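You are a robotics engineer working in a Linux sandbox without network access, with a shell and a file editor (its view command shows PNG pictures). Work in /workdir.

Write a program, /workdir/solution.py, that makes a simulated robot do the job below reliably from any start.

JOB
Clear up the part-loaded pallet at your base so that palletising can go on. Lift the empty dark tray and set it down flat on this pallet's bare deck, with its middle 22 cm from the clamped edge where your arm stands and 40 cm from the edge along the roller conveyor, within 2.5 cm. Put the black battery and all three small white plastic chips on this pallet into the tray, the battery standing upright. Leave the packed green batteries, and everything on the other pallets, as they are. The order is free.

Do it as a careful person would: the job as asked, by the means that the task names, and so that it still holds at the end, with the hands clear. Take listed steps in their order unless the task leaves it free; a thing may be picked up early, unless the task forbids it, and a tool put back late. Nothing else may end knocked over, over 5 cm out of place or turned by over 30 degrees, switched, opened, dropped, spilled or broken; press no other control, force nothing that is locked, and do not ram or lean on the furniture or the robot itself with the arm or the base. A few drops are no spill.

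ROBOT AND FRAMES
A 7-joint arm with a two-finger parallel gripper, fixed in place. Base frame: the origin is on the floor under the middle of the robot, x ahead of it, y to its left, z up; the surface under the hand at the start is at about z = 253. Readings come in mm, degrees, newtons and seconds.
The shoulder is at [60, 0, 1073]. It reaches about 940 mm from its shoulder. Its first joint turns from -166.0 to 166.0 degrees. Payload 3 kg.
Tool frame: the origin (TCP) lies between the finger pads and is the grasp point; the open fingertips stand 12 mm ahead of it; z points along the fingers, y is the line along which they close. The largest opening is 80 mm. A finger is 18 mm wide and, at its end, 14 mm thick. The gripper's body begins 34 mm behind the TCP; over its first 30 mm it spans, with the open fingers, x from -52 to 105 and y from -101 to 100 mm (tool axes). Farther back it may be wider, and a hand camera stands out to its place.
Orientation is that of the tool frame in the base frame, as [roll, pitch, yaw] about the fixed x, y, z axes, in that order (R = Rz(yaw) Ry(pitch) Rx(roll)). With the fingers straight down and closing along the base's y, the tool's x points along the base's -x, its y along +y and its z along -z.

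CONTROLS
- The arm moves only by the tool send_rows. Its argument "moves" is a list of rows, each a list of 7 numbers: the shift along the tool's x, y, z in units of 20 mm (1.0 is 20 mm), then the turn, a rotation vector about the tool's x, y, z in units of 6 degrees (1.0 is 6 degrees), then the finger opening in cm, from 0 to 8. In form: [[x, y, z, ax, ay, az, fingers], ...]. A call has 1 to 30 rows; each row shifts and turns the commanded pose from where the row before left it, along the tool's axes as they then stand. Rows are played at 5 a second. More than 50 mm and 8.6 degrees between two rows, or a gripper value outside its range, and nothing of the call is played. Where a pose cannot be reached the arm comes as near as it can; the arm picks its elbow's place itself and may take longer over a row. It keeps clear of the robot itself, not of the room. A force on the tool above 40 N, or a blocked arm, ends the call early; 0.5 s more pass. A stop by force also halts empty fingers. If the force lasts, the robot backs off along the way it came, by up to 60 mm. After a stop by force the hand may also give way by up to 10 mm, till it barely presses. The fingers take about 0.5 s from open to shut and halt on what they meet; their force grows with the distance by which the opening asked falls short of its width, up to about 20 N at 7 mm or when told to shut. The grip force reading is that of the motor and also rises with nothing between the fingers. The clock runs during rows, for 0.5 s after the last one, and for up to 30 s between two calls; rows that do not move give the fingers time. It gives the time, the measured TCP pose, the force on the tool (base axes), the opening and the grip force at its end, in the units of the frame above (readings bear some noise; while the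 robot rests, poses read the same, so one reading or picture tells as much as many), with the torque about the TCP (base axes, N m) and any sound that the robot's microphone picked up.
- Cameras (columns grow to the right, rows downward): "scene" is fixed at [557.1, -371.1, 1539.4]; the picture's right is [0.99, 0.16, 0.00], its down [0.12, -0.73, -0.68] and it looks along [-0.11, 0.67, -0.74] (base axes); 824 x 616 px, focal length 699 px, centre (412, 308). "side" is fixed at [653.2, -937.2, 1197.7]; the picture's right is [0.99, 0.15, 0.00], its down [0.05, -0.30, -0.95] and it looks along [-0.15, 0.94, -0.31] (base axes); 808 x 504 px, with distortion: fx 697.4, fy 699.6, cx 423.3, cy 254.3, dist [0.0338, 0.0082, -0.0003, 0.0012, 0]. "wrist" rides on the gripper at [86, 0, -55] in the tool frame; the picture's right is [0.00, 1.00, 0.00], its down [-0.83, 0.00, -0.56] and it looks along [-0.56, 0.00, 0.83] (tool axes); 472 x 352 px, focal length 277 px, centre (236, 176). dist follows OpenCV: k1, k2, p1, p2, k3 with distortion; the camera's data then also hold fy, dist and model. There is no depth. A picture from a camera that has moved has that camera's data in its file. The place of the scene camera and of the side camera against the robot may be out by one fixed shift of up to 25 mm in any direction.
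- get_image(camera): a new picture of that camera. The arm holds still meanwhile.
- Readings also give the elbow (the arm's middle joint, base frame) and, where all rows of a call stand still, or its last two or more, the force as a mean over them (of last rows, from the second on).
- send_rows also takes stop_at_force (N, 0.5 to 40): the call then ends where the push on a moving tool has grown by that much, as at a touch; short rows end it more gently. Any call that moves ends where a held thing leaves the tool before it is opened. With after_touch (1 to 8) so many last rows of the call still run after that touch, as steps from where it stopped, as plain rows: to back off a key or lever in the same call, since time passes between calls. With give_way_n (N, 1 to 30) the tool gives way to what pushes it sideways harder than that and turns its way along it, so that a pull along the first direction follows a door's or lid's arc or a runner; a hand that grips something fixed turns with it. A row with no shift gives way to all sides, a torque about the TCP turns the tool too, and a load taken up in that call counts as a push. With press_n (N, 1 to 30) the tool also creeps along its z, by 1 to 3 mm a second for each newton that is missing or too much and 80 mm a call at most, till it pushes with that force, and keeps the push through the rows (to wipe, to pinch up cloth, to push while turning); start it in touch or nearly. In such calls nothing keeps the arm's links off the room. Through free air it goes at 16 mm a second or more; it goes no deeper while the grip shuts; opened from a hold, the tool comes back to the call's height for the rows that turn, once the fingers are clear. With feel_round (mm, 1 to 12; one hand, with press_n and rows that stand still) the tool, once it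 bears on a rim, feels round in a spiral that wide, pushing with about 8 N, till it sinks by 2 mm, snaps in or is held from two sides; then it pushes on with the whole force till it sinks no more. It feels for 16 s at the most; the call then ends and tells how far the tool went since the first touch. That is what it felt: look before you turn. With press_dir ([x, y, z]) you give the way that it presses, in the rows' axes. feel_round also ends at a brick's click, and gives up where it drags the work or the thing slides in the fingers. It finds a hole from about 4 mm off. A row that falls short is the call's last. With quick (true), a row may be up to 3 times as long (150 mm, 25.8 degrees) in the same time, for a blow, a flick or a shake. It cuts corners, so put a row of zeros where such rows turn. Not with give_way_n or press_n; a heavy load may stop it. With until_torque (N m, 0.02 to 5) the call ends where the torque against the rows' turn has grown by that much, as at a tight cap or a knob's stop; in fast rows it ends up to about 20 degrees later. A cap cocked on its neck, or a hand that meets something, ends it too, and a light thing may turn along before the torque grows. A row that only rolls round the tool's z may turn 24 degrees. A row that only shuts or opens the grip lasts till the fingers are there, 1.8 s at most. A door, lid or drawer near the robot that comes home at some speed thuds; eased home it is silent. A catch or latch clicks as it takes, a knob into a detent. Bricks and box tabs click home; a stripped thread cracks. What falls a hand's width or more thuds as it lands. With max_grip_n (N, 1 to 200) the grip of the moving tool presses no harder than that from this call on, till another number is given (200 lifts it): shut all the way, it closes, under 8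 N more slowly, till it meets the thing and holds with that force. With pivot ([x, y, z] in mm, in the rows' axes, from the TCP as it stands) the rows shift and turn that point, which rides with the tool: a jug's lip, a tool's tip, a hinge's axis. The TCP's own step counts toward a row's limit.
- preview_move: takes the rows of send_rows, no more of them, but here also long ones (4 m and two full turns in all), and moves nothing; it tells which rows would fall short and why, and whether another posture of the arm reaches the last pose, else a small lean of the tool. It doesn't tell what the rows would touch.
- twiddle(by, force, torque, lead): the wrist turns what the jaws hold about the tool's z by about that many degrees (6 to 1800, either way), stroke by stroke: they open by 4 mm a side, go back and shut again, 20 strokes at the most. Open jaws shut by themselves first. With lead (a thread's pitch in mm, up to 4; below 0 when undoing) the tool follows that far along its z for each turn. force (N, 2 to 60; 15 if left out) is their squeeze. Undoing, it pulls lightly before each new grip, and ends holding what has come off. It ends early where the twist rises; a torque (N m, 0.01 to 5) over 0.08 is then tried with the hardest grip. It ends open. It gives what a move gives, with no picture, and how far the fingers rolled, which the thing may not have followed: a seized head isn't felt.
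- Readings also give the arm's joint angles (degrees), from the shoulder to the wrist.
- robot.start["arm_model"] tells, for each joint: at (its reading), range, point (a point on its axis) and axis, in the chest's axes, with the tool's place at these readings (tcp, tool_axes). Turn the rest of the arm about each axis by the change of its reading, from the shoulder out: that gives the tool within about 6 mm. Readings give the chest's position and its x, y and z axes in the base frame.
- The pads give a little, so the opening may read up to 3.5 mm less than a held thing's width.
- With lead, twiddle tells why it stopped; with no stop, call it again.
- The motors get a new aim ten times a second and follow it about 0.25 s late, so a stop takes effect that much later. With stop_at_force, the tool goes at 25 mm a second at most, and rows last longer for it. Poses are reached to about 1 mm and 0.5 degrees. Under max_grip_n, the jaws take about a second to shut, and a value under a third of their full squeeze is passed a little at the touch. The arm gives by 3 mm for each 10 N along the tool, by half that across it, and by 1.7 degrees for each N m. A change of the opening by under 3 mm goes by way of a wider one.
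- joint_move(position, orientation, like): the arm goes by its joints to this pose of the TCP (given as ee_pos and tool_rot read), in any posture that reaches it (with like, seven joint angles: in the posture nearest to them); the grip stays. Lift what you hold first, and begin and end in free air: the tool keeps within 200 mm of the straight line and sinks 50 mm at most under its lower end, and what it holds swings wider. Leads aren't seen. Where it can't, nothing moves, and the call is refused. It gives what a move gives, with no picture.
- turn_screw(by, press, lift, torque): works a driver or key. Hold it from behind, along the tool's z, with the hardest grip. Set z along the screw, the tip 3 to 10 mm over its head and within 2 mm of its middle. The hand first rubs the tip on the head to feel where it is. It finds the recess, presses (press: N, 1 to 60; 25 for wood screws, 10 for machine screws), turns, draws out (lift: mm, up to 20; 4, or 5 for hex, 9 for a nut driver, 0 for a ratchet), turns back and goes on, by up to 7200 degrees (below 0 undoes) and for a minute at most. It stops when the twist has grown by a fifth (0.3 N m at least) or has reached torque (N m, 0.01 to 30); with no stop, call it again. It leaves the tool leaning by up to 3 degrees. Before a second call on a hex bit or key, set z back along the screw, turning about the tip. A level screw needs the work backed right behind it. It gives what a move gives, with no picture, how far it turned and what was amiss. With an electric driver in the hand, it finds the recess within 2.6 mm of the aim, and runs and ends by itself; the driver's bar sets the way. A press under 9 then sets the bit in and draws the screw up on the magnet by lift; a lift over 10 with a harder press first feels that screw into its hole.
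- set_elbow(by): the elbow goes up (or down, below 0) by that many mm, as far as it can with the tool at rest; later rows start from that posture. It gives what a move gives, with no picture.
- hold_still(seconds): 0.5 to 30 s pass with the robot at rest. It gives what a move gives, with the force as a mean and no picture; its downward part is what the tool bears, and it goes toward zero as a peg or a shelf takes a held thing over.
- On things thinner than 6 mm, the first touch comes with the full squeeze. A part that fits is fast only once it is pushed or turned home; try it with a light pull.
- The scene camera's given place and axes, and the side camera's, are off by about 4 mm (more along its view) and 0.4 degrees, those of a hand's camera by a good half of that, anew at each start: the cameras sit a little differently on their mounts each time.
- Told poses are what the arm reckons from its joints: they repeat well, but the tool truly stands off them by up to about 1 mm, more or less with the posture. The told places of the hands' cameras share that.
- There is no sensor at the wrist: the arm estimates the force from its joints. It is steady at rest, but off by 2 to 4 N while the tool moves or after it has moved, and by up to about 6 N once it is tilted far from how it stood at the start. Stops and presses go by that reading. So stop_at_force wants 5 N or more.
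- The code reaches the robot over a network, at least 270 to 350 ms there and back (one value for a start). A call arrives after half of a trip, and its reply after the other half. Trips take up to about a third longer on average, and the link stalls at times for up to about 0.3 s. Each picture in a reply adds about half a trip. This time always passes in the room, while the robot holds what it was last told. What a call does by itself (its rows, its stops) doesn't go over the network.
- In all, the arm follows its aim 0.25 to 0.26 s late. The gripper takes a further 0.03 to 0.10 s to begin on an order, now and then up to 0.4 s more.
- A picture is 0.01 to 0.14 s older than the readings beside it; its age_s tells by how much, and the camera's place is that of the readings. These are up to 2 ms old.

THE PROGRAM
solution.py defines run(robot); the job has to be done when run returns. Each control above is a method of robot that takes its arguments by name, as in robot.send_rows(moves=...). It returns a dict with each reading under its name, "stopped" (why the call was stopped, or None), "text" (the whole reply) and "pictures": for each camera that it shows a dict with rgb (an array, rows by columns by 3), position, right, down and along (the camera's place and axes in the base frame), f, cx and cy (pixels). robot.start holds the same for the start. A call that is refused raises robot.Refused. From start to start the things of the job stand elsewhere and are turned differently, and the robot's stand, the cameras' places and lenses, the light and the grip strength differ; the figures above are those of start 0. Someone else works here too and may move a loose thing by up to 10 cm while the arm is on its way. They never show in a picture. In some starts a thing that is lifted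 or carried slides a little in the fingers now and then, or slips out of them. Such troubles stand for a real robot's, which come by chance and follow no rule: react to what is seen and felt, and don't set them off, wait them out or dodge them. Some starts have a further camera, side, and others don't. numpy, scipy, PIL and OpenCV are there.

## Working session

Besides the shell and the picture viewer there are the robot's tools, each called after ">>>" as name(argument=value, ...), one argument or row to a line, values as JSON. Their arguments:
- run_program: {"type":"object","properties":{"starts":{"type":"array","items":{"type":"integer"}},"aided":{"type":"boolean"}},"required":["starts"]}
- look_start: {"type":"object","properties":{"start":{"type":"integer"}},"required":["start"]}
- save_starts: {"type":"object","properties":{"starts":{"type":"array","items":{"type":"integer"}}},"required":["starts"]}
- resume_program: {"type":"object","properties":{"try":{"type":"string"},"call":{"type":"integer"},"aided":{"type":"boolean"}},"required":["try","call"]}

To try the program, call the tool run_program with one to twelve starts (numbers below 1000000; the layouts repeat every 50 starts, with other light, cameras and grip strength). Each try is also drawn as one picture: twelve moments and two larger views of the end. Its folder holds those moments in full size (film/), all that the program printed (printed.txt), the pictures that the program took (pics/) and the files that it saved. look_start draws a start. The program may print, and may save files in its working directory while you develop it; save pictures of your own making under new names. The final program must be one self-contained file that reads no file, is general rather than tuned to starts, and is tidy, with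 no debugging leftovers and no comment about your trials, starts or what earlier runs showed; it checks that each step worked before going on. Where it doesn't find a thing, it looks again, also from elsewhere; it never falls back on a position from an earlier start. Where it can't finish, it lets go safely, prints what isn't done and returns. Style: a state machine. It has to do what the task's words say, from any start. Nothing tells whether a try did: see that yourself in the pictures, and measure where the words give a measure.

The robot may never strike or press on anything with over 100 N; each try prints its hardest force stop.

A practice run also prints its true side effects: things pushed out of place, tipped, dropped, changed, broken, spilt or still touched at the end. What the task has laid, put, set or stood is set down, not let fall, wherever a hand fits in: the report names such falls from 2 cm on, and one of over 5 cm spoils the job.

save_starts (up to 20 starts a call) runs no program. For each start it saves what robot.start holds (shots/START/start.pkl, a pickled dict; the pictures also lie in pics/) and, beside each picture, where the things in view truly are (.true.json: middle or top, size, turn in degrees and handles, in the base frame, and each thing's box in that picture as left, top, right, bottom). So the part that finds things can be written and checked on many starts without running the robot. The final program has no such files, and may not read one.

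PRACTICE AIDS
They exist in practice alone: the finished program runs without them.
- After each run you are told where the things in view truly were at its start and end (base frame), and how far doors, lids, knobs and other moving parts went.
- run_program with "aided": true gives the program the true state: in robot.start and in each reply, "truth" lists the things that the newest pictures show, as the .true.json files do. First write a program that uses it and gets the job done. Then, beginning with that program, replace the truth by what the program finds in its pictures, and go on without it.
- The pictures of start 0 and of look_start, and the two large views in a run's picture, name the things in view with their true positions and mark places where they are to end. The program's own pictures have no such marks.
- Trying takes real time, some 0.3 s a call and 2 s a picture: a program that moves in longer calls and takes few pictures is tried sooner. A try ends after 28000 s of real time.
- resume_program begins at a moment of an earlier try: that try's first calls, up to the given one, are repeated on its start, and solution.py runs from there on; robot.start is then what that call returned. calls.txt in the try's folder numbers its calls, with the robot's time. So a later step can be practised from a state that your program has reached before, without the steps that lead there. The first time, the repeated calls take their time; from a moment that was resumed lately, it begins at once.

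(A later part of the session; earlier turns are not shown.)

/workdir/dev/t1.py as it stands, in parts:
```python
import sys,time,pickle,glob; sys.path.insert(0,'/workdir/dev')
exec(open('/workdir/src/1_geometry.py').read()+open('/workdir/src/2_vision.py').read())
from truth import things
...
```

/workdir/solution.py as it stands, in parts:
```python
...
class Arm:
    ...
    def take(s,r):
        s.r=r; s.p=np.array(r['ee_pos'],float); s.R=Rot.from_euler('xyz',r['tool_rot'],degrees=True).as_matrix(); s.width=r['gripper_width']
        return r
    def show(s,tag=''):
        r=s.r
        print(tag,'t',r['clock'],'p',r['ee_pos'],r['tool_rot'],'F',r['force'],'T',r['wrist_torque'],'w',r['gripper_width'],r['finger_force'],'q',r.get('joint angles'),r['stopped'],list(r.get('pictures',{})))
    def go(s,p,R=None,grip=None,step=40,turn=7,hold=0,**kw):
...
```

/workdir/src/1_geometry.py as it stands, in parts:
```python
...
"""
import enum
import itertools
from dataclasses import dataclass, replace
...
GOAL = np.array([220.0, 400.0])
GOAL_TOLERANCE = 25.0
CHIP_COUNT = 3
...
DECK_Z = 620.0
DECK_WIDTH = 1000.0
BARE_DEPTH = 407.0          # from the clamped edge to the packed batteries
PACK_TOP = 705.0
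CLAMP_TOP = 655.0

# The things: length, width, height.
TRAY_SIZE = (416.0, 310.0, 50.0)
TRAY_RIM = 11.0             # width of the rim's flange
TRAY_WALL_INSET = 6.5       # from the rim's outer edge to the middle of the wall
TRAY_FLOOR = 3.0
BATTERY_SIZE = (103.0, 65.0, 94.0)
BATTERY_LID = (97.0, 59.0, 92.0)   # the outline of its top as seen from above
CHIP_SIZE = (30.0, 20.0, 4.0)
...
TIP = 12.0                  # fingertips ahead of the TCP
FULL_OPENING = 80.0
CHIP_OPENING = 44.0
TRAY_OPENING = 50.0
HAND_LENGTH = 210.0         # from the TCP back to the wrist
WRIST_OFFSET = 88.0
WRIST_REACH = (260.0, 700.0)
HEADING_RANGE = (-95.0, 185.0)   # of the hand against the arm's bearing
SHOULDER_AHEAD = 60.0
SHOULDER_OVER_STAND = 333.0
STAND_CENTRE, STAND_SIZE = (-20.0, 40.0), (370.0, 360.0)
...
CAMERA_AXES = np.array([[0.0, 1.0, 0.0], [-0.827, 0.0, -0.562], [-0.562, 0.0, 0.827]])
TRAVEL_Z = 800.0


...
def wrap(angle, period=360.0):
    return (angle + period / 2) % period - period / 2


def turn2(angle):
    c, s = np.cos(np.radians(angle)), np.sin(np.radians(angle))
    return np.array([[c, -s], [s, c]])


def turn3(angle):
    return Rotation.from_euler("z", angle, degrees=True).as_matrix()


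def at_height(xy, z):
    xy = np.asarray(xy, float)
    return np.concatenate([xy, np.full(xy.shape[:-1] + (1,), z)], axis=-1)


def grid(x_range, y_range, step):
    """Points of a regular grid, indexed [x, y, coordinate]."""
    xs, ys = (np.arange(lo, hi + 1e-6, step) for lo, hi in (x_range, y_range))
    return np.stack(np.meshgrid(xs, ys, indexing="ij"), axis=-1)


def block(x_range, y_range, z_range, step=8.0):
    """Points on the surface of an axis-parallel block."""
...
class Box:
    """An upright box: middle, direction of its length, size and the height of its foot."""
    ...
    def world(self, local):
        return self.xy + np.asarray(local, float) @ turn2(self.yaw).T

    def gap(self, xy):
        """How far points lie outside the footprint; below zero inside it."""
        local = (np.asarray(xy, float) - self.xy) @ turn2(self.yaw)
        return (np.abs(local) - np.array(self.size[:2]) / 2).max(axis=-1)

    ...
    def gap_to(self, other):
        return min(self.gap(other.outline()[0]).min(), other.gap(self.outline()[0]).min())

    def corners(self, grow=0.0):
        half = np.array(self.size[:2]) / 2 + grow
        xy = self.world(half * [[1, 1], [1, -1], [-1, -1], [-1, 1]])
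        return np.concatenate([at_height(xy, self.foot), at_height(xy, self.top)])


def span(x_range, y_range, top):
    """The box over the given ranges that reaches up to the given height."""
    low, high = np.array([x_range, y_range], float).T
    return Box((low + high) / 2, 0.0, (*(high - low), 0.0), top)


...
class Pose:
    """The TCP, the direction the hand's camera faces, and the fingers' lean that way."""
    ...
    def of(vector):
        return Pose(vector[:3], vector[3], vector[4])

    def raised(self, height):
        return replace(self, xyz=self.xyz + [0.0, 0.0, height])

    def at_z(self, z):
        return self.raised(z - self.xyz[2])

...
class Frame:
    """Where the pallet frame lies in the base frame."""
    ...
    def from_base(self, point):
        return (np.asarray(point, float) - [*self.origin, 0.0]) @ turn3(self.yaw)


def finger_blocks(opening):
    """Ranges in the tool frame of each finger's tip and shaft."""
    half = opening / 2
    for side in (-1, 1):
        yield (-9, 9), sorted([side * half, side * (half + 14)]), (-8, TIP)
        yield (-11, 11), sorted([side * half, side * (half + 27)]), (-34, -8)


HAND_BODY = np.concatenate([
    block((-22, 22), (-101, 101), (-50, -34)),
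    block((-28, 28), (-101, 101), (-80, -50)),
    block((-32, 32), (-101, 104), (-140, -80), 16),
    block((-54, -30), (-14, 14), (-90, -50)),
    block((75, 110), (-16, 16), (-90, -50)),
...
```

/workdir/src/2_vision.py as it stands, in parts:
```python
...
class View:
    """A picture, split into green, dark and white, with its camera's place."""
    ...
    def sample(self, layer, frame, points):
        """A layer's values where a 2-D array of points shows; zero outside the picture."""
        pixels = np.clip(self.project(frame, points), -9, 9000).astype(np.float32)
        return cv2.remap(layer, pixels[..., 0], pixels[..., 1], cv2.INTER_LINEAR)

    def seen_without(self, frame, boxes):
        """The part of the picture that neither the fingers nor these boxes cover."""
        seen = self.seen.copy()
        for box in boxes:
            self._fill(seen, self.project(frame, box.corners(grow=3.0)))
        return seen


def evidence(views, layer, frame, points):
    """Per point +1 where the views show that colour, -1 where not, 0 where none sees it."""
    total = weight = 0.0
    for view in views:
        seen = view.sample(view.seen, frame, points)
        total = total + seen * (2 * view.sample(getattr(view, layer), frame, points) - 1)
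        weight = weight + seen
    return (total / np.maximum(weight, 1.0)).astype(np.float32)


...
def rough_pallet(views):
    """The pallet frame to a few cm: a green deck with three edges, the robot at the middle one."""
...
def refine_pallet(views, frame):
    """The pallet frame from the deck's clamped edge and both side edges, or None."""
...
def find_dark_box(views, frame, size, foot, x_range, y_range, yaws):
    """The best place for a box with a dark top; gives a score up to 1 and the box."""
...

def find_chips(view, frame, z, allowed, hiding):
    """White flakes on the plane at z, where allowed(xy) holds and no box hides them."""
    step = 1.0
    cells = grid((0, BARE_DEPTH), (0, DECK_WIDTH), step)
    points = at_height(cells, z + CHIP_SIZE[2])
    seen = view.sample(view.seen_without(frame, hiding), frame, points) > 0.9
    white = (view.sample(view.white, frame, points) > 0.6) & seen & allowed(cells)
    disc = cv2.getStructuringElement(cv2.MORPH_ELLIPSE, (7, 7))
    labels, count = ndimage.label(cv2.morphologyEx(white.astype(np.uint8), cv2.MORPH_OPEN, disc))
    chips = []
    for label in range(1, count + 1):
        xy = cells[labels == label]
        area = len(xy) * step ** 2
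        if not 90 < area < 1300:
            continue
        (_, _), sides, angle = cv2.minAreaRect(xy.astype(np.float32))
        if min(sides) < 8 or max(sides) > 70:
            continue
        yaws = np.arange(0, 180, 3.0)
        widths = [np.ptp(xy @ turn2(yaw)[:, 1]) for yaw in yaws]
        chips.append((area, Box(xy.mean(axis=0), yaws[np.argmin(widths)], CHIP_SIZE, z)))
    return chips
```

View /workdir/pics/m.png

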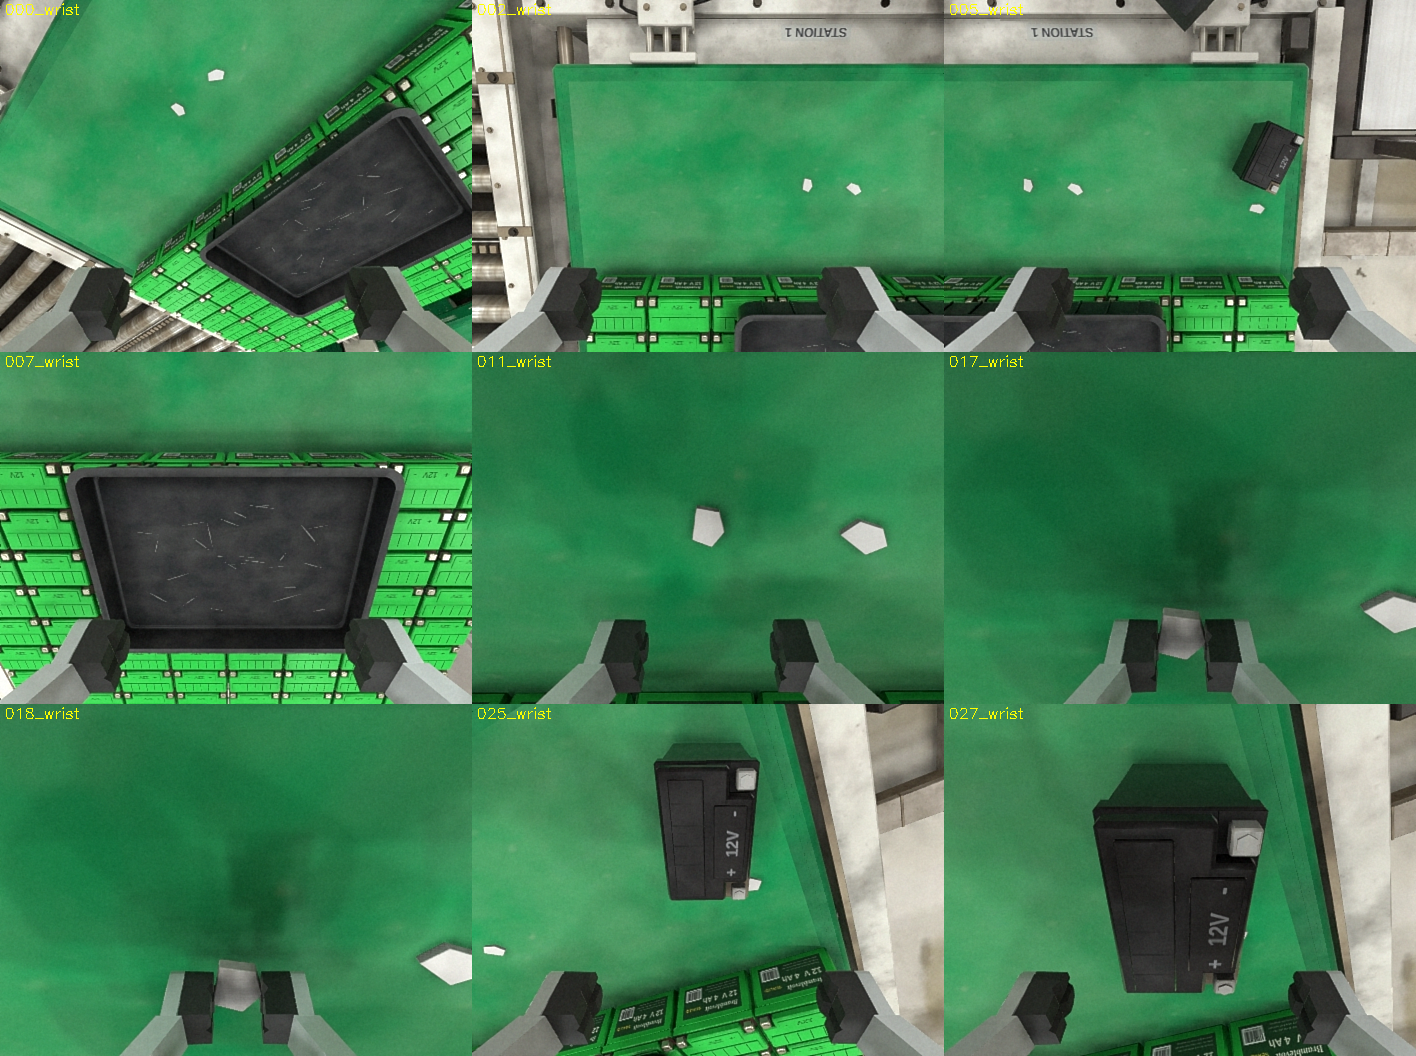

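```bash
cd /workdir; cat > src/3_arm.py <<'E'


# ------------------------------------------------------------------------------- arm

class Trouble(Exception):
    """A step did not go as planned."""


class Arm:
    """Moves the hand through poses in the pallet frame and keeps the last reading."""

    def __init__(self, robot):
        self.robot = robot
        self.reading = robot.start
        self.frame = Frame(np.zeros(2), 0.0)
        self.opening = FULL_OPENING

    @property
    def width(self):
        return self.reading["gripper_width"]

    @property
    def load(self):
        return -self.reading["force"][2]

    @property
    def shoulder(self):
        chest = np.array(self.reading["chest position"])
        return self.frame.from_base(chest + [SHOULDER_AHEAD, 0.0, 0.0])

    @property
    def axes(self):
        in_base = Rotation.from_euler("xyz", self.reading["tool_rot"], degrees=True)
        return turn3(-self.frame.yaw) @ in_base.as_matrix()

    @property
    def pose(self):
        axes = self.axes
        heading = np.degrees(np.arctan2(-axes[0, 1], axes[1, 1]))
        lean = np.degrees(np.arctan2(turn3(heading)[:, 0] @ axes[:, 2], -axes[2, 2]))
        return self.unwound(Pose(self.frame.from_base(self.reading["ee_pos"]), heading, lean))

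    def wrist(self, pose):
        fingers = pose.axes[:, 2]
        back = pose.xyz - HAND_LENGTH * fingers
        inward = self.shoulder - back
        inward -= (inward @ fingers) * fingers
        return back + WRIST_OFFSET * inward / np.linalg.norm(inward)

    def twist(self, pose):
        """How far the last joint stands from the middle of its range."""
        x, y, _ = pose.xyz - HAND_LENGTH * pose.axes[:, 2] - self.shoulder
        return wrap(pose.heading - np.degrees(np.arctan2(y, x)) - TWIST_MIDDLE)

    def unwound(self, pose):
        """The same pose, its heading counted so that no turn crosses the last joint's stop."""
        x, y, _ = pose.xyz - HAND_LENGTH * pose.axes[:, 2] - self.shoulder
        bearing = np.degrees(np.arctan2(y, x))
        return replace(pose, heading=bearing + TWIST_MIDDLE + self.twist(pose))

    def within_reach(self, pose):
        stretch = np.linalg.norm(self.wrist(pose) - self.shoulder)
        return WRIST_REACH[0] < stretch < WRIST_REACH[1] and abs(self.twist(pose)) < TWIST_RANGE

    def _between(self, path, step, turn):
        """The path from the present pose on, cut into steps."""
        poses, last = [], self.pose.vector
        for goal in path:
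            goal = self.unwound(goal).vector
            count = max(np.linalg.norm(goal[:3] - last[:3]) / step,
                        np.linalg.norm(goal[3:] - last[3:]) / turn)
            poses += map(Pose.of, np.linspace(last, goal, int(count) + 2)[1:])
            last = goal
        return poses

    def _rows(self, poses):
        rows, xyz, axes = [], self.pose.xyz, self.axes
        for pose in poses:
            shift = axes.T @ (pose.xyz - xyz)
            spin = Rotation.from_matrix(axes.T @ pose.axes).as_rotvec(degrees=True)
            rows.append([*map(float, shift / 20), *map(float, spin / 6), self.opening / 10])
            xyz, axes = pose.xyz, pose.axes
        return rows

    def _play(self, path, step, **options):
        """Follow a path; tells whether it was played to its end."""
        poses = self._between(path, step, 7.0)
        for first in range(0, len(poses), 30):
            part = poses[first:first + 30]
            self.reading = self.robot.send_rows(moves=self._rows(part), **options)
            if self.reading["stopped"]:
                return False
            if np.linalg.norm(self.pose.xyz - part[-1].xyz) > 8:
                raise Trouble("the arm fell short of its aim")
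        return True

    def move(self, *path, step=40.0):
        if not self._play(path, step):
            raise Trouble(f"a move was cut short: {self.reading['stopped']}")

    def feel(self, *path, force, step=5.0):
        """Move slowly and stop at a touch; tells whether there was one."""
        return not self._play(path, step, stop_at_force=force)

    def over(self, goal):
        """The way of the empty hand: up, across above everything, and down to the goal."""
        ends = [pose.at_z(max(pose.xyz[2], TRAVEL_Z)) for pose in (self.pose, goal)]
        return [*ends, goal]

    def can_follow(self, path):
        reply = self.robot.preview_move(moves=self._rows(self._between(path, 200.0, 30.0)))
        return "would fall short" not in reply

    def set_fingers(self, opening):
        self.opening = opening
        self.reading = self.robot.send_rows(moves=[[0, 0, 0, 0, 0, 0, opening / 10]] * 4)

    def keep_elbow_up(self):
        if abs(self.reading["joint angles"][2]) > 20:
            self.reading = self.robot.set_elbow(by=300)

    def look(self):
        picture = self.robot.get_image(camera="wrist")["pictures"]["wrist"]
        return View(picture, self.width)

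    def look_from(self, pose):
        self.move(*self.over(pose))
        self.keep_elbow_up()
        return self.look()
E
cat > src/4_plan.py <<'E'


# --------------------------------------------------------------------------- planning

PACK = Box(np.array([BARE_DEPTH + 400, DECK_WIDTH / 2]), 0.0, (800, DECK_WIDTH, PACK_TOP - DECK_Z))
GOAL_TRAY = Box(GOAL, 90.0, TRAY_SIZE)
SURROUNDINGS = [
    PACK,
    span((-300, -3), (-100, DECK_WIDTH + 100), CLAMP_TOP),
    span((-300, 1200), (-300, -12), RAIL_TOP),
    span((-300, 1200), (DECK_WIDTH + 12, DECK_WIDTH + 300), RAIL_TOP),
    span((-300, 1200), (DECK_WIDTH + 160, DECK_WIDTH + 400), POST_TOP),
]


def clearance(points, boxes):
    """The least distance of the points from the boxes, each taken as reaching to the floor."""
    return min(np.maximum(box.gap(points[:, :2]), points[:, 2] - box.top).min() for box in boxes)


def lift_needed(points, boxes, beside, below):
    """How far the points must rise to pass over the boxes."""
    lifts = [box.top + below - points[box.gap(points[:, :2]) < beside, 2].min(initial=np.inf)
             for box in boxes]
    return max(lifts)


def tray_walls(tray):
    length, width, height = tray.size
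    thick = TRAY_RIM + 4
    return [Box(tray.world(side * middle), tray.yaw, (*size, height), tray.foot)
            for middle, size in ((np.array([0, width - thick]) / 2, (length, thick)),
                                 (np.array([length - thick, 0]) / 2, (thick, width)))
            for side in (-1, 1)]


def is_battery(thing):
    return thing.size == BATTERY_SIZE


def opening_for(thing):
    return FULL_OPENING if is_battery(thing) else CHIP_OPENING


@dataclass
class Scene:
    """The loose things as last seen."""
    tray: Box
    battery: Box
    chips: list

    @property
    def things(self):
        return [self.battery, *self.chips]

    def loaded(self, thing):
        return self.tray.gap(thing.xy) < 0


class Planner:
    """Finds grasps, places and paths that keep the hand off everything else."""

    def __init__(self, arm, scene, thing):
        self.arm, self.scene, self.thing = arm, scene, thing
        self.others = [other for other in scene.things if other is not thing]
        stand = Box(arm.frame.from_base([*STAND_CENTRE, 0.0])[:2], -arm.frame.yaw,
                    (*STAND_SIZE, 0.0), arm.shoulder[2] - SHOULDER_OVER_STAND)
        self.obstacles = [*SURROUNDINGS, stand, *tray_walls(scene.tray), *self.others]
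        self.fingers = np.concatenate([block(*ranges, 6.0)
                                       for ranges in finger_blocks(opening_for(thing))])

    def body(self, pose):
        return np.concatenate([pose.place(HAND_BODY), self.arm.wrist(pose) + WRIST_BODY])

    def hand(self, pose):
        return np.concatenate([self.body(pose), pose.place(self.fingers)])

    def room(self, pose):
        """The hand's clearance at a pose."""
        over_deck = self.body(pose)[:, 2].min() - DECK_Z
        return min(over_deck, clearance(self.hand(pose), self.obstacles))

    def _chip_grasps(self):
        chip = self.thing
        for turn, lean in itertools.product(range(0, 360, 15), (0, 10, -10, 18, -20, -30, -37)):
            pose = Pose(np.zeros(3), chip.yaw + turn, lean)
            tips = pose.place(np.array([[x, 0.0, TIP] for x in np.linspace(-9, 9, 19)]))
            lowest = tips[:, 2].min()
            pinch = tips[tips[:, 2] < lowest + CHIP_SIZE[2] / 2, :2].mean(axis=0)
            pose.xyz = np.array([*(chip.xy - pinch), chip.foot - lowest])
            yield 0.6 * abs(lean) + 0.3 * abs(wrap(turn, 180)), pose

    def _battery_grasps(self):
        battery = self.thing
        for turn, lean, depth in itertools.product((0, 180), (0, 15, -15, -30), BATTERY_DEPTHS):
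            pose = Pose([*battery.xy, battery.top - depth], battery.yaw + turn, lean)
            if clearance(self.body(pose), [battery]) > 5:
                yield 0.6 * abs(lean) + 1.5 * (BATTERY_DEPTHS[0] - depth), pose

    def grasps(self):
        """The possible grasps, the best first."""
        rated = []
        for cost, pose in self._battery_grasps() if is_battery(self.thing) else self._chip_grasps():
            if self.arm.within_reach(pose) and self.arm.within_reach(pose.at_z(TRAVEL_Z)):
                room = self.room(pose)
                if room > LEAST_ROOM:
                    cost += 4 * max(0.0, AMPLE_ROOM - room) + 0.03 * abs(self.arm.twist(pose))
                    rated.append((cost, self.arm.unwound(pose)))
        return [pose for _, pose in sorted(rated, key=lambda entry: entry[0])]

    def _tray_spots(self):
        tray, thing = self.scene.tray, self.thing
        spots = tray.world(grid((-135, 135), (-75, 75), 15.0).reshape(-1, 2))
        wish = tray.xy - [0.0, 115.0] if is_battery(thing) else thing.xy
        return spots, tray.foot + TRAY_FLOOR, np.linalg.norm(spots - wish, axis=1)

    def _parking_spots(self):
        spots = grid((100, 300), (60, DECK_WIDTH - 80), 20.0).reshape(-1, 2)
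        apart = 75 + self.thing.size[0] / 2
        spots = spots[(GOAL_TRAY.gap(spots) > apart) & (np.linalg.norm(spots - self.thing.xy, axis=1) > 50)]
        if self.scene.tray.foot == DECK_Z:
            spots = spots[self.scene.tray.gap(spots) > apart]
        return spots, DECK_Z, np.linalg.norm(spots - self.thing.xy, axis=1)

    def place(self, grasp, into_tray):
        """Where the thing is to stand and the hand's pose there, or None."""
        thing = self.thing
        spots, floor, costs = self._tray_spots() if into_tray else self._parking_spots()
        turns = np.arange(-180, 180, 15.0)
        costs = costs[:, None] + 0.4 * np.abs(turns)
        for index in np.argsort(costs, axis=None):
            xy, turn = spots[index // len(turns)], turns[index % len(turns)]
            target = Box(xy, thing.yaw + turn, thing.size, floor)
            tcp = xy + turn2(turn) @ (grasp.xyz[:2] - thing.xy)
            pose = Pose([*tcp, grasp.xyz[2] + floor - thing.foot], grasp.heading + turn, grasp.lean)
            if (all(target.gap_to(other) > SPACING for other in self.others)
                    and self.arm.within_reach(pose) and self.room(pose) > AMPLE_ROOM):
                return target, self.arm.unwound(pose)
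        return None

    def low_path(self, start, end):
        """A way that keeps the held thing just above whatever it passes."""
        thing = self.thing
        local = block(*[(-size / 2, size / 2) for size in thing.size[:2]], (0, thing.size[2]))
        held = (np.column_stack([thing.world(local[:, :2]), thing.foot + local[:, 2]])
                - start.xyz) @ start.axes
        change = end.vector - start.vector
        count = int(max(np.linalg.norm(change[:3]) / 15, abs(change[3]) / 5)) + 2
        poses = [Pose.of(vector) for vector in np.linspace(start.vector, end.vector, count)]
        lifts = [lift_needed(np.concatenate([self.hand(pose), pose.place(held)]),
                             self.obstacles, AMPLE_ROOM - 2, CARRY_LIFT) for pose in poses]
        lifts = ndimage.maximum_filter1d(np.maximum(lifts, CARRY_LIFT), 3)
        ramps = lifts - 15.0 * np.abs(np.arange(count)[:, None] - np.arange(count))
        return [pose.raised(lift) for pose, lift in zip(poses, ramps.max(axis=1))]


def tray_grasp(tray):
    """The pinch on the middle of the long wall that faces the robot."""
    across = wrap(tray.yaw - 90, 180)
    xy = tray.xy - turn2(across) @ [TRAY_SIZE[1] / 2 - TRAY_WALL_INSET, 0.0]
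    return Pose([*xy, tray.foot + TRAY_PINCH], across + 90)


def tray_sag(width):
    """The angle at which the tray hangs: its wall levers the fingers apart."""
    return max(0.0, np.degrees(np.arctan((width - 2.7) / 18)))


def far_edges(sag):
    """Reach and height, from the pinch, of the foot and the rim of the tray's far wall."""
    return np.array([[294.0, -TRAY_PINCH], [302.0, TRAY_SIZE[2] - TRAY_PINCH]]) @ turn2(-sag).T
E
cat > src/5_job.py <<'E'


# ---------------------------------------------------------------------- state machine

DECK_VIEWS = [Pose([170, 760, 1060], 0, -24), Pose([170, 280, 1060], 0, -24)]
FURTHER_VIEWS = [Pose([170, 520, 1060], 0, -24), Pose([290, 900, 960], 0, -34),
                 Pose([40, 900, 960], 0, -10), Pose([260, 400, 960], 0, -34),
                 Pose([100, 150, 960], 0, -24)]
PACK_VIEW = Pose([400, 530, 1020], 0, -8)


class State(enum.Enum):
    FIND_PALLET = enum.auto()
    SURVEY = enum.auto()
    CHOOSE = enum.auto()
    APPROACH = enum.auto()
    GRIP = enum.auto()
    CARRY = enum.auto()
    SET_DOWN = enum.auto()
    GRIP_TRAY = enum.auto()
    CARRY_TRAY = enum.auto()
    LAY_TRAY = enum.auto()
    RECOVER = enum.auto()
    GIVE_UP = enum.auto()
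    DONE = enum.auto()


@dataclass
class Errand:
    """One thing's move: how it is gripped, where it goes and the hand's pose there."""
    planner: Planner
    grasp: Pose
    target: Box
    release: Pose

    @property
    def thing(self):
        return self.planner.thing


class Job:
    """Each state is a method that returns the next state or raises Trouble."""

    MAX_TROUBLES = 14
    MAX_SURVEYS = 40

    def __init__(self, robot):
        self.arm = Arm(robot)
        self.scene = None
        self.errand = None
        self.stowed_battery = None
        self.troubles = 0
        self.surveys = 0

    def run(self):
        state = State.FIND_PALLET
        while state is not State.DONE:
            try:
                state = getattr(self, state.name.lower())()
            except (Trouble, self.arm.robot.Refused) as trouble:
                print(f"{state.name}: {trouble}")
                self.troubles += 1
                if state is State.GIVE_UP:
                    return
                state = State.RECOVER if self.troubles < self.MAX_TROUBLES else State.GIVE_UP

    # Looking.

    def find_pallet(self):
        arm = self.arm
        pictures = arm.robot.start["pictures"]
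        arm.frame = rough_pallet([View(pictures["scene"]), View(pictures["wrist"], arm.width)])
        views = [arm.look_from(pose) for pose in DECK_VIEWS]
        frame = refine_pallet(views, arm.frame)
        if frame is None:
            raise Trouble("the pallet's edges were not found")
        arm.frame = frame
        return State.SURVEY

    def see_tray(self, views):
        frame = self.arm.frame
        score, tray = find_dark_box(views, frame, TRAY_SIZE, DECK_Z, (100, 300), (180, 820),
                                    np.arange(60, 121, 3))
        note("tray on deck", score, tray)
        if score < 0.55:
            score, tray = find_dark_box([self.arm.look_from(PACK_VIEW)], frame, TRAY_SIZE, PACK_TOP,
                                        (400, 760), (330, 730), np.arange(45, 136, 3))
            note("tray on pack", score, tray)
        return tray if score > 0.55 else None

    def see_battery(self, views, tray, x_range=(20, 400), y_range=(20, 980)):
        frame = self.arm.frame
        views = [view.without(frame, [tray]) for view in views]
        score, lid = find_dark_box(views, frame, BATTERY_LID, DECK_Z, x_range, y_range,
                                   np.arange(0, 180, 7.5))
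        note("battery", score, lid)
        return replace(lid, size=BATTERY_SIZE) if score > 0.5 else None

    def see_chips(self, views, tray, battery):
        frame, found = self.arm.frame, []
        deck = span((2, BARE_DEPTH), (2, DECK_WIDTH - 2), DECK_Z)
        hiding = [PACK] + ([battery] if battery else [])
        for view in views:
            found += find_chips(view.without(frame, [*hiding, tray]), frame, deck)
            if tray.foot == DECK_Z:
                floor = Box(tray.xy, tray.yaw, (TRAY_SIZE[0] - 20, TRAY_SIZE[1] - 20, TRAY_FLOOR))
                found += find_chips(view.without(frame, hiding), frame, floor)
        chips = []
        for area, chip in sorted(found, key=lambda entry: -entry[0]):
            note("chip", area, chip)
            if all(np.linalg.norm(chip.xy - other.xy) > 18 for other in chips):
                chips.append(chip)
        return chips

    def survey(self):
        arm = self.arm
        self.surveys += 1
        if self.surveys > self.MAX_SURVEYS:
            return State.GIVE_UP
        arm.opening = FULL_OPENING
        here = arm.pose.xyz
        views = [arm.look_from(pose)
                 for pose in sorted(DECK_VIEWS, key=lambda pose: np.linalg.norm(pose.xyz - here))]
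        tray = self.see_tray(views)
        if tray is None:
            raise Trouble("the tray was not found")
        battery = self.see_battery(views, tray) or self.stowed_battery
        chips = self.see_chips(views, tray, battery)
        for pose in FURTHER_VIEWS:
            if battery and len(chips) >= CHIP_COUNT:
                break
            views.append(arm.look_from(pose))
            battery = battery or self.see_battery(views, tray)
            chips = self.see_chips(views, tray, battery)
        if battery is None:
            raise Trouble("the battery was not found")
        self.scene = Scene(tray, battery, chips)
        return State.CHOOSE

    # Deciding.

    def tray_in_place(self, tolerance):
        tray = self.scene.tray
        return tray.foot == DECK_Z and np.linalg.norm(tray.xy - GOAL) < tolerance

    def plan(self, thing, into_tray):
        """An errand that takes the thing into the tray, or else aside; None if there is none."""
        planner = Planner(self.arm, self.scene, thing)
        for grasp in planner.grasps()[:8]:
            firm = not is_battery(thing) or thing.top - grasp.xyz[2] >= FIRM_DEPTH
            place = (into_tray and firm and planner.place(grasp, True)) or planner.place(grasp, False)
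            if place and self.arm.can_follow(self.arm.over(grasp)):
                return Errand(planner, grasp, *place)
        return None

    def choose(self):
        scene = self.scene
        loose = [thing for thing in scene.things if not scene.loaded(thing)]
        empty = len(loose) == len(scene.things)
        loading = self.tray_in_place(GOAL_TOLERANCE / 2 if empty else GOAL_TOLERANCE - 5)
        due = loose if loading else [thing for thing in loose if thing.gap_to(GOAL_TRAY) < 40]
        if not due:
            if not loading:
                return State.GRIP_TRAY
            if len(scene.chips) < CHIP_COUNT:
                raise Trouble("a chip was not found")
            print("The tray is in its place and holds the battery and all the chips.")
            return State.DONE
        for thing in due + [thing for thing in loose if is_battery(thing)]:
            self.errand = self.plan(thing, loading)
            if self.errand:
                return State.APPROACH
        raise Trouble("nothing that is due can be gripped")

    # Moving the battery or a chip.

    def approach(self):
        """Hover over the thing and look at it closely, since it may have been moved."""
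        arm, scene, errand = self.arm, self.scene, self.errand
        thing = errand.thing
        arm.opening = opening_for(thing)
        view = arm.look_from(errand.grasp.raised(85 if is_battery(thing) else 70))
        if is_battery(thing):
            seen = self.see_battery([view], scene.tray, *[(at - 40, at + 40) for at in thing.xy])
        else:
            seen = min(self.see_chips([view], scene.tray, scene.battery), default=None,
                       key=lambda chip: np.linalg.norm(chip.xy - thing.xy))
        if seen is None or np.linalg.norm(seen.xy - thing.xy) > 12:
            raise Trouble("it no longer lies where it was seen")
        turn = wrap(seen.yaw - thing.yaw, 180) if is_battery(thing) else 0.0
        if abs(turn) > 10:
            raise Trouble("it has been turned")
        errand.grasp = Pose(errand.grasp.xyz + [*(seen.xy - thing.xy), 0.0],
                            errand.grasp.heading + turn, errand.grasp.lean)
        thing.xy, thing.yaw = seen.xy, thing.yaw + turn
        return State.GRIP

    def holds(self, thing):
        low, high = (58, 72) if is_battery(thing) else (9, 34)
        return low < self.arm.width < high

    def grip(self):
        arm, thing, grasp = self.arm, self.errand.thing, self.errand.grasp
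        arm.move(grasp.at_z(arm.pose.xyz[2]))
        if arm.feel(grasp if is_battery(thing) else grasp.raised(7), force=10):
            raise Trouble("the hand met something on its way down")
        if not is_battery(thing):
            arm.feel(grasp.raised(-5), force=6, step=2.0)
            arm.move(arm.pose.raised(0.5))
        arm.set_fingers(0.0)
        if not self.holds(thing):
            raise Trouble("the fingers missed it")
        return State.CARRY

    def carry(self):
        arm, errand = self.arm, self.errand
        path = errand.planner.low_path(errand.grasp, errand.release)
        arm.move(path[0], step=6.0)
        if not self.holds(errand.thing):
            raise Trouble("it did not come up with the hand")
        arm.move(*path[1:], step=25.0)
        if not self.holds(errand.thing):
            raise Trouble("it was lost on the way")
        return State.SET_DOWN

    def set_down(self):
        arm, errand = self.arm, self.errand
        force = 10 if is_battery(errand.thing) else 6
        if not arm.feel(errand.release.raised(CARRY_LIFT / 2), force=force):
            arm.feel(errand.release.raised(-8), force=force, step=2.0)
        if not self.holds(errand.thing):
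            raise Trouble("it was lost on the way down")
        arm.set_fingers(opening_for(errand.thing))
        if is_battery(errand.thing):
            self.stowed_battery = errand.target if self.scene.loaded(errand.target) else None
        arm.move(arm.pose.raised(40), step=12.0)
        return State.SURVEY

    # Moving the tray.

    def grip_tray(self):
        arm, tray = self.arm, self.scene.tray
        grasp = tray_grasp(tray)
        arm.opening = TRAY_OPENING
        view = arm.look_from(grasp.raised(190))
        note("tray close", *find_dark_box([view], arm.frame, TRAY_SIZE, tray.foot,
                                          *[(at - 120, at + 120) for at in tray.xy], np.arange(60, 121, 3)))
        arm.move(grasp.raised(60))
        if arm.feel(grasp, force=10) and arm.pose.xyz[2] > grasp.xyz[2] + 6:
            raise Trouble("the hand met something on its way down")
        arm.set_fingers(0.0)
        if not 1.0 < arm.width < 8.0:
            raise Trouble("the fingers missed the tray's wall")
        return State.CARRY_TRAY

    def carry_tray(self):
        arm, tray = self.arm, self.scene.tray
        start = tray_grasp(tray)
        clear_of = (DECK_Z if tray.foot == DECK_Z else self.scene.battery.top) + 18
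        for _ in range(8):
            height = clear_of - far_edges(tray_sag(arm.width) + 3)[0, 1]
            if height < arm.pose.xyz[2] + 4:
                break
            arm.move(start.at_z(height), step=8.0)
            note("sag", tray_sag(arm.width), arm.pose.xyz[2], arm.load)
        if arm.width < 1.0:
            raise Trouble("the tray did not come up with the hand")
        end = tray_grasp(GOAL_TRAY)
        (foot, _), (rim, _) = far_edges(tray_sag(arm.width))
        ahead = min(far_edges(0)[0, 0] - foot, BARE_DEPTH - 30 - rim - end.xyz[0])
        arm.move(Pose([end.xyz[0] + ahead, end.xyz[1], arm.pose.xyz[2]], end.heading), step=14.0)
        if arm.width < 1.0:
            raise Trouble("the tray was lost on the way")
        return State.LAY_TRAY

    def lay_tray(self):
        """Land the tray's far side first, then lower the near side towards the robot."""
        arm, end = self.arm, tray_grasp(GOAL_TRAY)
        landing = end.at_z(DECK_Z - far_edges(tray_sag(arm.width))[0, 1])
        landing.xyz[:2] = arm.pose.xyz[:2]
        if not arm.feel(landing.raised(5), end.raised(5), force=18):
            arm.feel(end.raised(-4), force=8, step=2.0)
        if arm.pose.xyz[2] > end.xyz[2] + 25:
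            raise Trouble("the tray met something on its way down")
        arm.set_fingers(TRAY_OPENING)
        arm.move(arm.pose.raised(60), step=12.0)
        return State.SURVEY

    # When something has gone wrong.

    def let_go(self):
        """Set down what the hand may hold, open it and draw it up."""
        arm = self.arm
        if arm.opening == 0:
            if arm.width > 1.0:
                arm.feel(arm.pose.at_z(DECK_Z + TIP - 4), force=10, step=3.0)
            arm.set_fingers(min(FULL_OPENING, arm.width + 30))
        arm.move(arm.pose.at_z(max(arm.pose.xyz[2], TRAVEL_Z)), step=15.0)

    def recover(self):
        self.let_go()
        return State.SURVEY

    def give_up(self):
        print("Not done.")
        self.let_go()
        return State.DONE


def run(robot):
    Job(robot).run()
E
python3 - <<'E'
import re
p='/workdir/src/1_geometry.py'; s=open(p).read()
s=s.replace('import enum\n','import copy\nimport enum\n')
s=s.replace('CLAMP_TOP = 655.0\n','CLAMP_TOP = 655.0\nRAIL_TOP = 635.0\nPOST_TOP = 1010.0\n')
s=s.replace('HEADING_RANGE = (-95.0, 185.0)   # of the hand against the arm\'s bearing\n','TWIST_MIDDLE = 45.0         # the hand\'s heading against the arm\'s bearing, at mid range\nTWIST_RANGE = 140.0\n')
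s=s.replace('TRAVEL_Z = 800.0\n','''
# Grips and distances.
TRAY_PINCH = 19.0           # height of the TCP over the tray's foot
BATTERY_DEPTHS = (26.0, 17.0, 9.0, 2.0)   # of the TCP under the battery's top
FIRM_DEPTH = 15.0
TRAVEL_Z = 800.0
CARRY_LIFT = 15.0
LEAST_ROOM = 3.0
AMPLE_ROOM = 14.0
SPACING = 35.0
''')
s+='WRIST_BODY = block((-62, 62), (-62, 62), (-66, 66), 24)\n'
open(p,'w').write(s)
p='/workdir/src/2_vision.py'; s=open(p).read()
a=s.index('    def seen_without'); b=s.index('def evidence')
s=s[:a]+'''    def without(self, frame, boxes):
        """This view less the parts of the picture in which these boxes show."""
        rows, columns = np.indices(self.seen.shape) + 0.5
        rays = np.stack([columns - self.picture["cx"], rows - self.picture["cy"],
                         np.full(rows.shape, self.picture["f"])], axis=-1)
        eye = frame.from_base(self.picture["position"])
        view = copy.copy(self)
        for box in boxes:
            view.seen = view.seen * ~box.meets(eye, rays @ self.axes @ turn3(frame.yaw), 3.0)
        return view


'''+s[b:]
a=s.index('def find_chips'); b=s.index('    disc = ')
s=s[:a]+'''def find_chips(view, frame, floor):
    """White flakes that lie on top of the given box; gives each with its area."""
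    step = 1.0
    corners = floor.corners()
    cells = grid(*zip(corners.min(axis=0)[:2], corners.max(axis=0)[:2]), step)
    points = at_height(cells, floor.top + CHIP_SIZE[2])
    seen = (view.sample(view.seen, frame, points) > 0.9) & (floor.gap(cells) < 0)
    white = (view.sample(view.white, frame, points) > 0.6) & seen
'''+s[b:].replace('CHIP_SIZE, z)','CHIP_SIZE, floor.top)')
open(p,'w').write(s)
p='/workdir/src/1_geometry.py'; s=open(p).read()
s=s.replace('''    def corners(self, grow=0.0):''','''    def meets(self, eye, rays, grow):
        """Which rays from the eye run into the box, grown by so much all round."""
        half = np.array(self.size) / 2
        start = (eye - [*self.xy, self.foot + half[2]]) @ turn3(self.yaw)
        rays = rays @ turn3(self.yaw) + 1e-9
        ends = [(side * (half + grow) - start) / rays for side in (-1, 1)]
        return np.maximum(np.minimum(*ends).max(axis=-1), 0) < np.maximum(*ends).min(axis=-1)

    def corners(self, grow=0.0):''')
open(p,'w').write(s)
E
cat > dev/hook.py <<'E'


# ---- development hook
import time as _time, builtins as _b
_log=open('log.txt','w'); _J={}
def _fmt(x):
    if isinstance(x,Box): return f'Box({x.xy.round(1)} {x.yaw:.0f} z{x.foot:.0f})'
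    if isinstance(x,Pose): return f'Pose({x.xyz.round(1)} h{x.heading:.0f} l{x.lean:.0f})'
    if isinstance(x,(float,np.floating)): return f'{x:.2f}'
    return str(x)
def note(*a):
    _log.write('    '+' '.join(map(_fmt,a))+'\n'); _log.flush()
def print(*a):
    note('PRINT',*a); _b.print(*a)
class _Spy:
    def __init__(s,r): s._r=r; s.start=r.start; s.Refused=r.Refused; s.n=0; s.last={}
    def __getattr__(s,k):
        f=getattr(s._r,k)
        def g(**kw):
            r=f(**kw); s.n+=1; j=_J['j']
            if k=='get_image':
                note('#',s.n,'picture',kw)
                for t in r.get('truth') or []:
                    if t['name'] in('dark tray','battery','plastic chip'):
                        c=j.arm.frame.from_base(t['centre']); key=(t['name'],tuple(t['centre']))
                        if key not in s.last: s.last[key]=1; note('   TRUE',t['name'],c.round(1),round(t['yaw']-j.arm.frame.yaw),'tilt',t['tilt'])
            elif k=='preview_move':
                if 'would fall short' in r: note('#',s.n,'preview',r['text'][:200].replace('\n',' '))
            elif r.get('stopped') or 'sound' in r['text'] or k!='send_rows':
                note('#',s.n,k,j.arm.frame.from_base(r['ee_pos']).round(1),'F',r['force'],'w',r['gripper_width'],str(r['stopped'])[:110],[v for kk,v in r.items() if 'sound' in kk or 'hear' in kk])
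            return r
        return g
def _wrap(name):
    f=getattr(Job,name)
    def g(self):
        a=self.arm; note(f'== {name} call {a.robot.n} t={a.reading["clock"]}',a.pose,'w',a.width,'F',a.reading['force'],'q',np.round(a.reading['joint angles']).astype(int))
        if name=='approach': e=self.errand; note('errand',e.thing,e.grasp,'room',e.planner.room(e.grasp),'->',e.target,e.release)
        return f(self)
    setattr(Job,name,g)
for _s in State:
    if hasattr(Job,_s.name.lower()): _wrap(_s.name.lower())
def run(robot):
    j=_J['j']=Job(_Spy(robot)); j.run(); _b.print('troubles',j.troubles,'t',j.arm.reading['clock'])
E
cat > dev/mk.sh <<'E'
cd /workdir; cat src/*.py dev/hook.py > solution.py; python3 -c "
import ast;ast.parse(open('solution.py').read())"; python3 -m pyflakes solution.py 2>/dev/null
E
sh dev/mk.sh; wc solution.py
```

```text
 1076  5034 45229 solution.py
```

>>> run_program(
  starts=[0,1],
  aided=true,
)

```text
start 0: the program ran to its end; ended at 605 s after 252 calls; force stops 0; side effects: none; picture: runs/008_start0/film.png
truly, at the start (base frame, mm): dark tray middle [679.0, 537.0, 730.0], turned -45.0 degrees; near left pallet top [441.0, 252.0, 620.0], turned -45.0 degrees; plastic chip middle [274.0, 209.0, 622.0], turned 5.0 degrees; plastic chip middle [614.0, 54.0, 622.0], turned -145.0 degrees; plastic chip middle [104.0, 605.0, 622.0], turned 151.0 degrees; battery middle [277.0, 304.0, 667.0], turned -38.0 degrees; light green battery middle [566.0, 484.0, 662.0], turned -45.0 degrees; light green battery middle [647.0, 403.0, 662.0], turned -45.0 degrees
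truly, at the end (base frame, mm): dark tray middle [536.0, 210.0, 645.0], turned -45.0 degrees; near left pallet top [441.0, 252.0, 620.0], turned -45.0 degrees; plastic chip middle [311.0, 404.0, 622.0], turned -24.0 degrees; plastic chip middle [708.0, -50.0, 622.0], turned -143.0 degrees; plastic chip middle [433.0, 296.0, 626.0], turned 139.0 degrees; battery middle [625.0, 124.0, 671.0], turned -39.0 degrees; pallet clamp middle [47.0, 344.0, 581.0], slid to -0.2 (shut 0.0, open 45.0)
truly, parts that move: pallet clamp slides from 0 (shut) to 45 (open) mm: -0.2 at the start, -0.2 to -0.2 on the way, -0.2 at the end
APPROACH: it no longer lies where it was seen
APPROACH: it no longer lies where it was seen
APPROACH: it no longer lies where it was seen
APPROACH: it no longer lies where it was seen
APPROACH: it no longer lies where it was seen
APPROACH: it no longer lies where it was seen
APPROACH: it no longer lies where it was seen
APPROACH: it no longer lies where it was seen
APPROACH: it no longer lies where it was seen
APPROACH: it no longer lies where it was seen
APPROACH: it no longer lies where it was seen
APPROACH: it no longer lies where it was seen
APPROACH: it no longer lies where it was seen
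APPROACH: it no longer lies where it was seen
Not done.
troubles 14 t 604.6

start 1: the program ran to its end; ended at 325 s after 167 calls; force stops 0; side effects: chip tipped; picture: runs/008_start1/film.png
truly, at the start (base frame, mm): dark tray middle [679.0, 537.0, 730.0], turned -45.0 degrees; near left pallet top [441.0, 252.0, 620.0], turned -45.0 degrees; plastic chip middle [266.0, 635.0, 622.0], turned -23.0 degrees; plastic chip middle [598.0, 72.0, 622.0], turned 16.0 degrees; plastic chip middle [130.0, 416.0, 622.0], turned 2.0 degrees; battery middle [202.0, 481.0, 667.0], turned 19.0 degrees
truly, at the end (base frame, mm): dark tray middle [760.0, -100.0, 645.0], turned -55.0 degrees; near left pallet top [441.0, 252.0, 620.0], turned -45.0 degrees; plastic chip middle [266.0, 635.0, 622.0], turned -23.0 degrees; plastic chip middle [450.0, -87.0, 255.0], turned -104.0 degrees; plastic chip middle [130.0, 416.0, 622.0], turned 2.0 degrees; battery middle [610.0, 117.0, 667.0], turned 2.0 degrees; light green battery middle [566.0, 484.0, 662.0], turned -45.0 degrees; light green battery middle [647.0, 403.0, 662.0], turned -45.0 degrees; light green battery middle [617.0, 533.0, 662.0], turned -45.0 degrees; light green battery middle [698.0, 452.0, 662.0], turned -45.0 degrees; light green battery middle [485.0, 565.0, 662.0], turned -45.0 degrees; light green battery middle [667.0, 584.0, 662.0], turned -45.0 degrees; light green battery middle [728.0, 322.0, 662.0], turned -45.0 degrees; light green battery middle [536.0, 614.0, 662.0], turned -45.0 degrees; light green battery middle [748.0, 503.0, 662.0], turned -45.0 degrees; light green battery middle [779.0, 371.0, 662.0], turned -45.0 degrees
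truly, parts that move: pallet clamp slides from 0 (shut) to 45 (open) mm: -0.2 at the start, -0.2 to -0.2 on the way, -0.2 at the end
LAY_TRAY: the tray met something on its way down
APPROACH: it no longer lies where it was seen
SURVEY: the tray was not found
SURVEY: the tray was not found
SURVEY: the tray was not found
SURVEY: the tray was not found
SURVEY: the tray was not found
SURVEY: the tray was not found
SURVEY: the tray was not found
SURVEY: the tray was not found
SURVEY: the tray was not found
SURVEY: the tray was not found
SURVEY: the tray was not found
SURVEY: the tray was not found
Not done.
troubles 14 t 324.8
```

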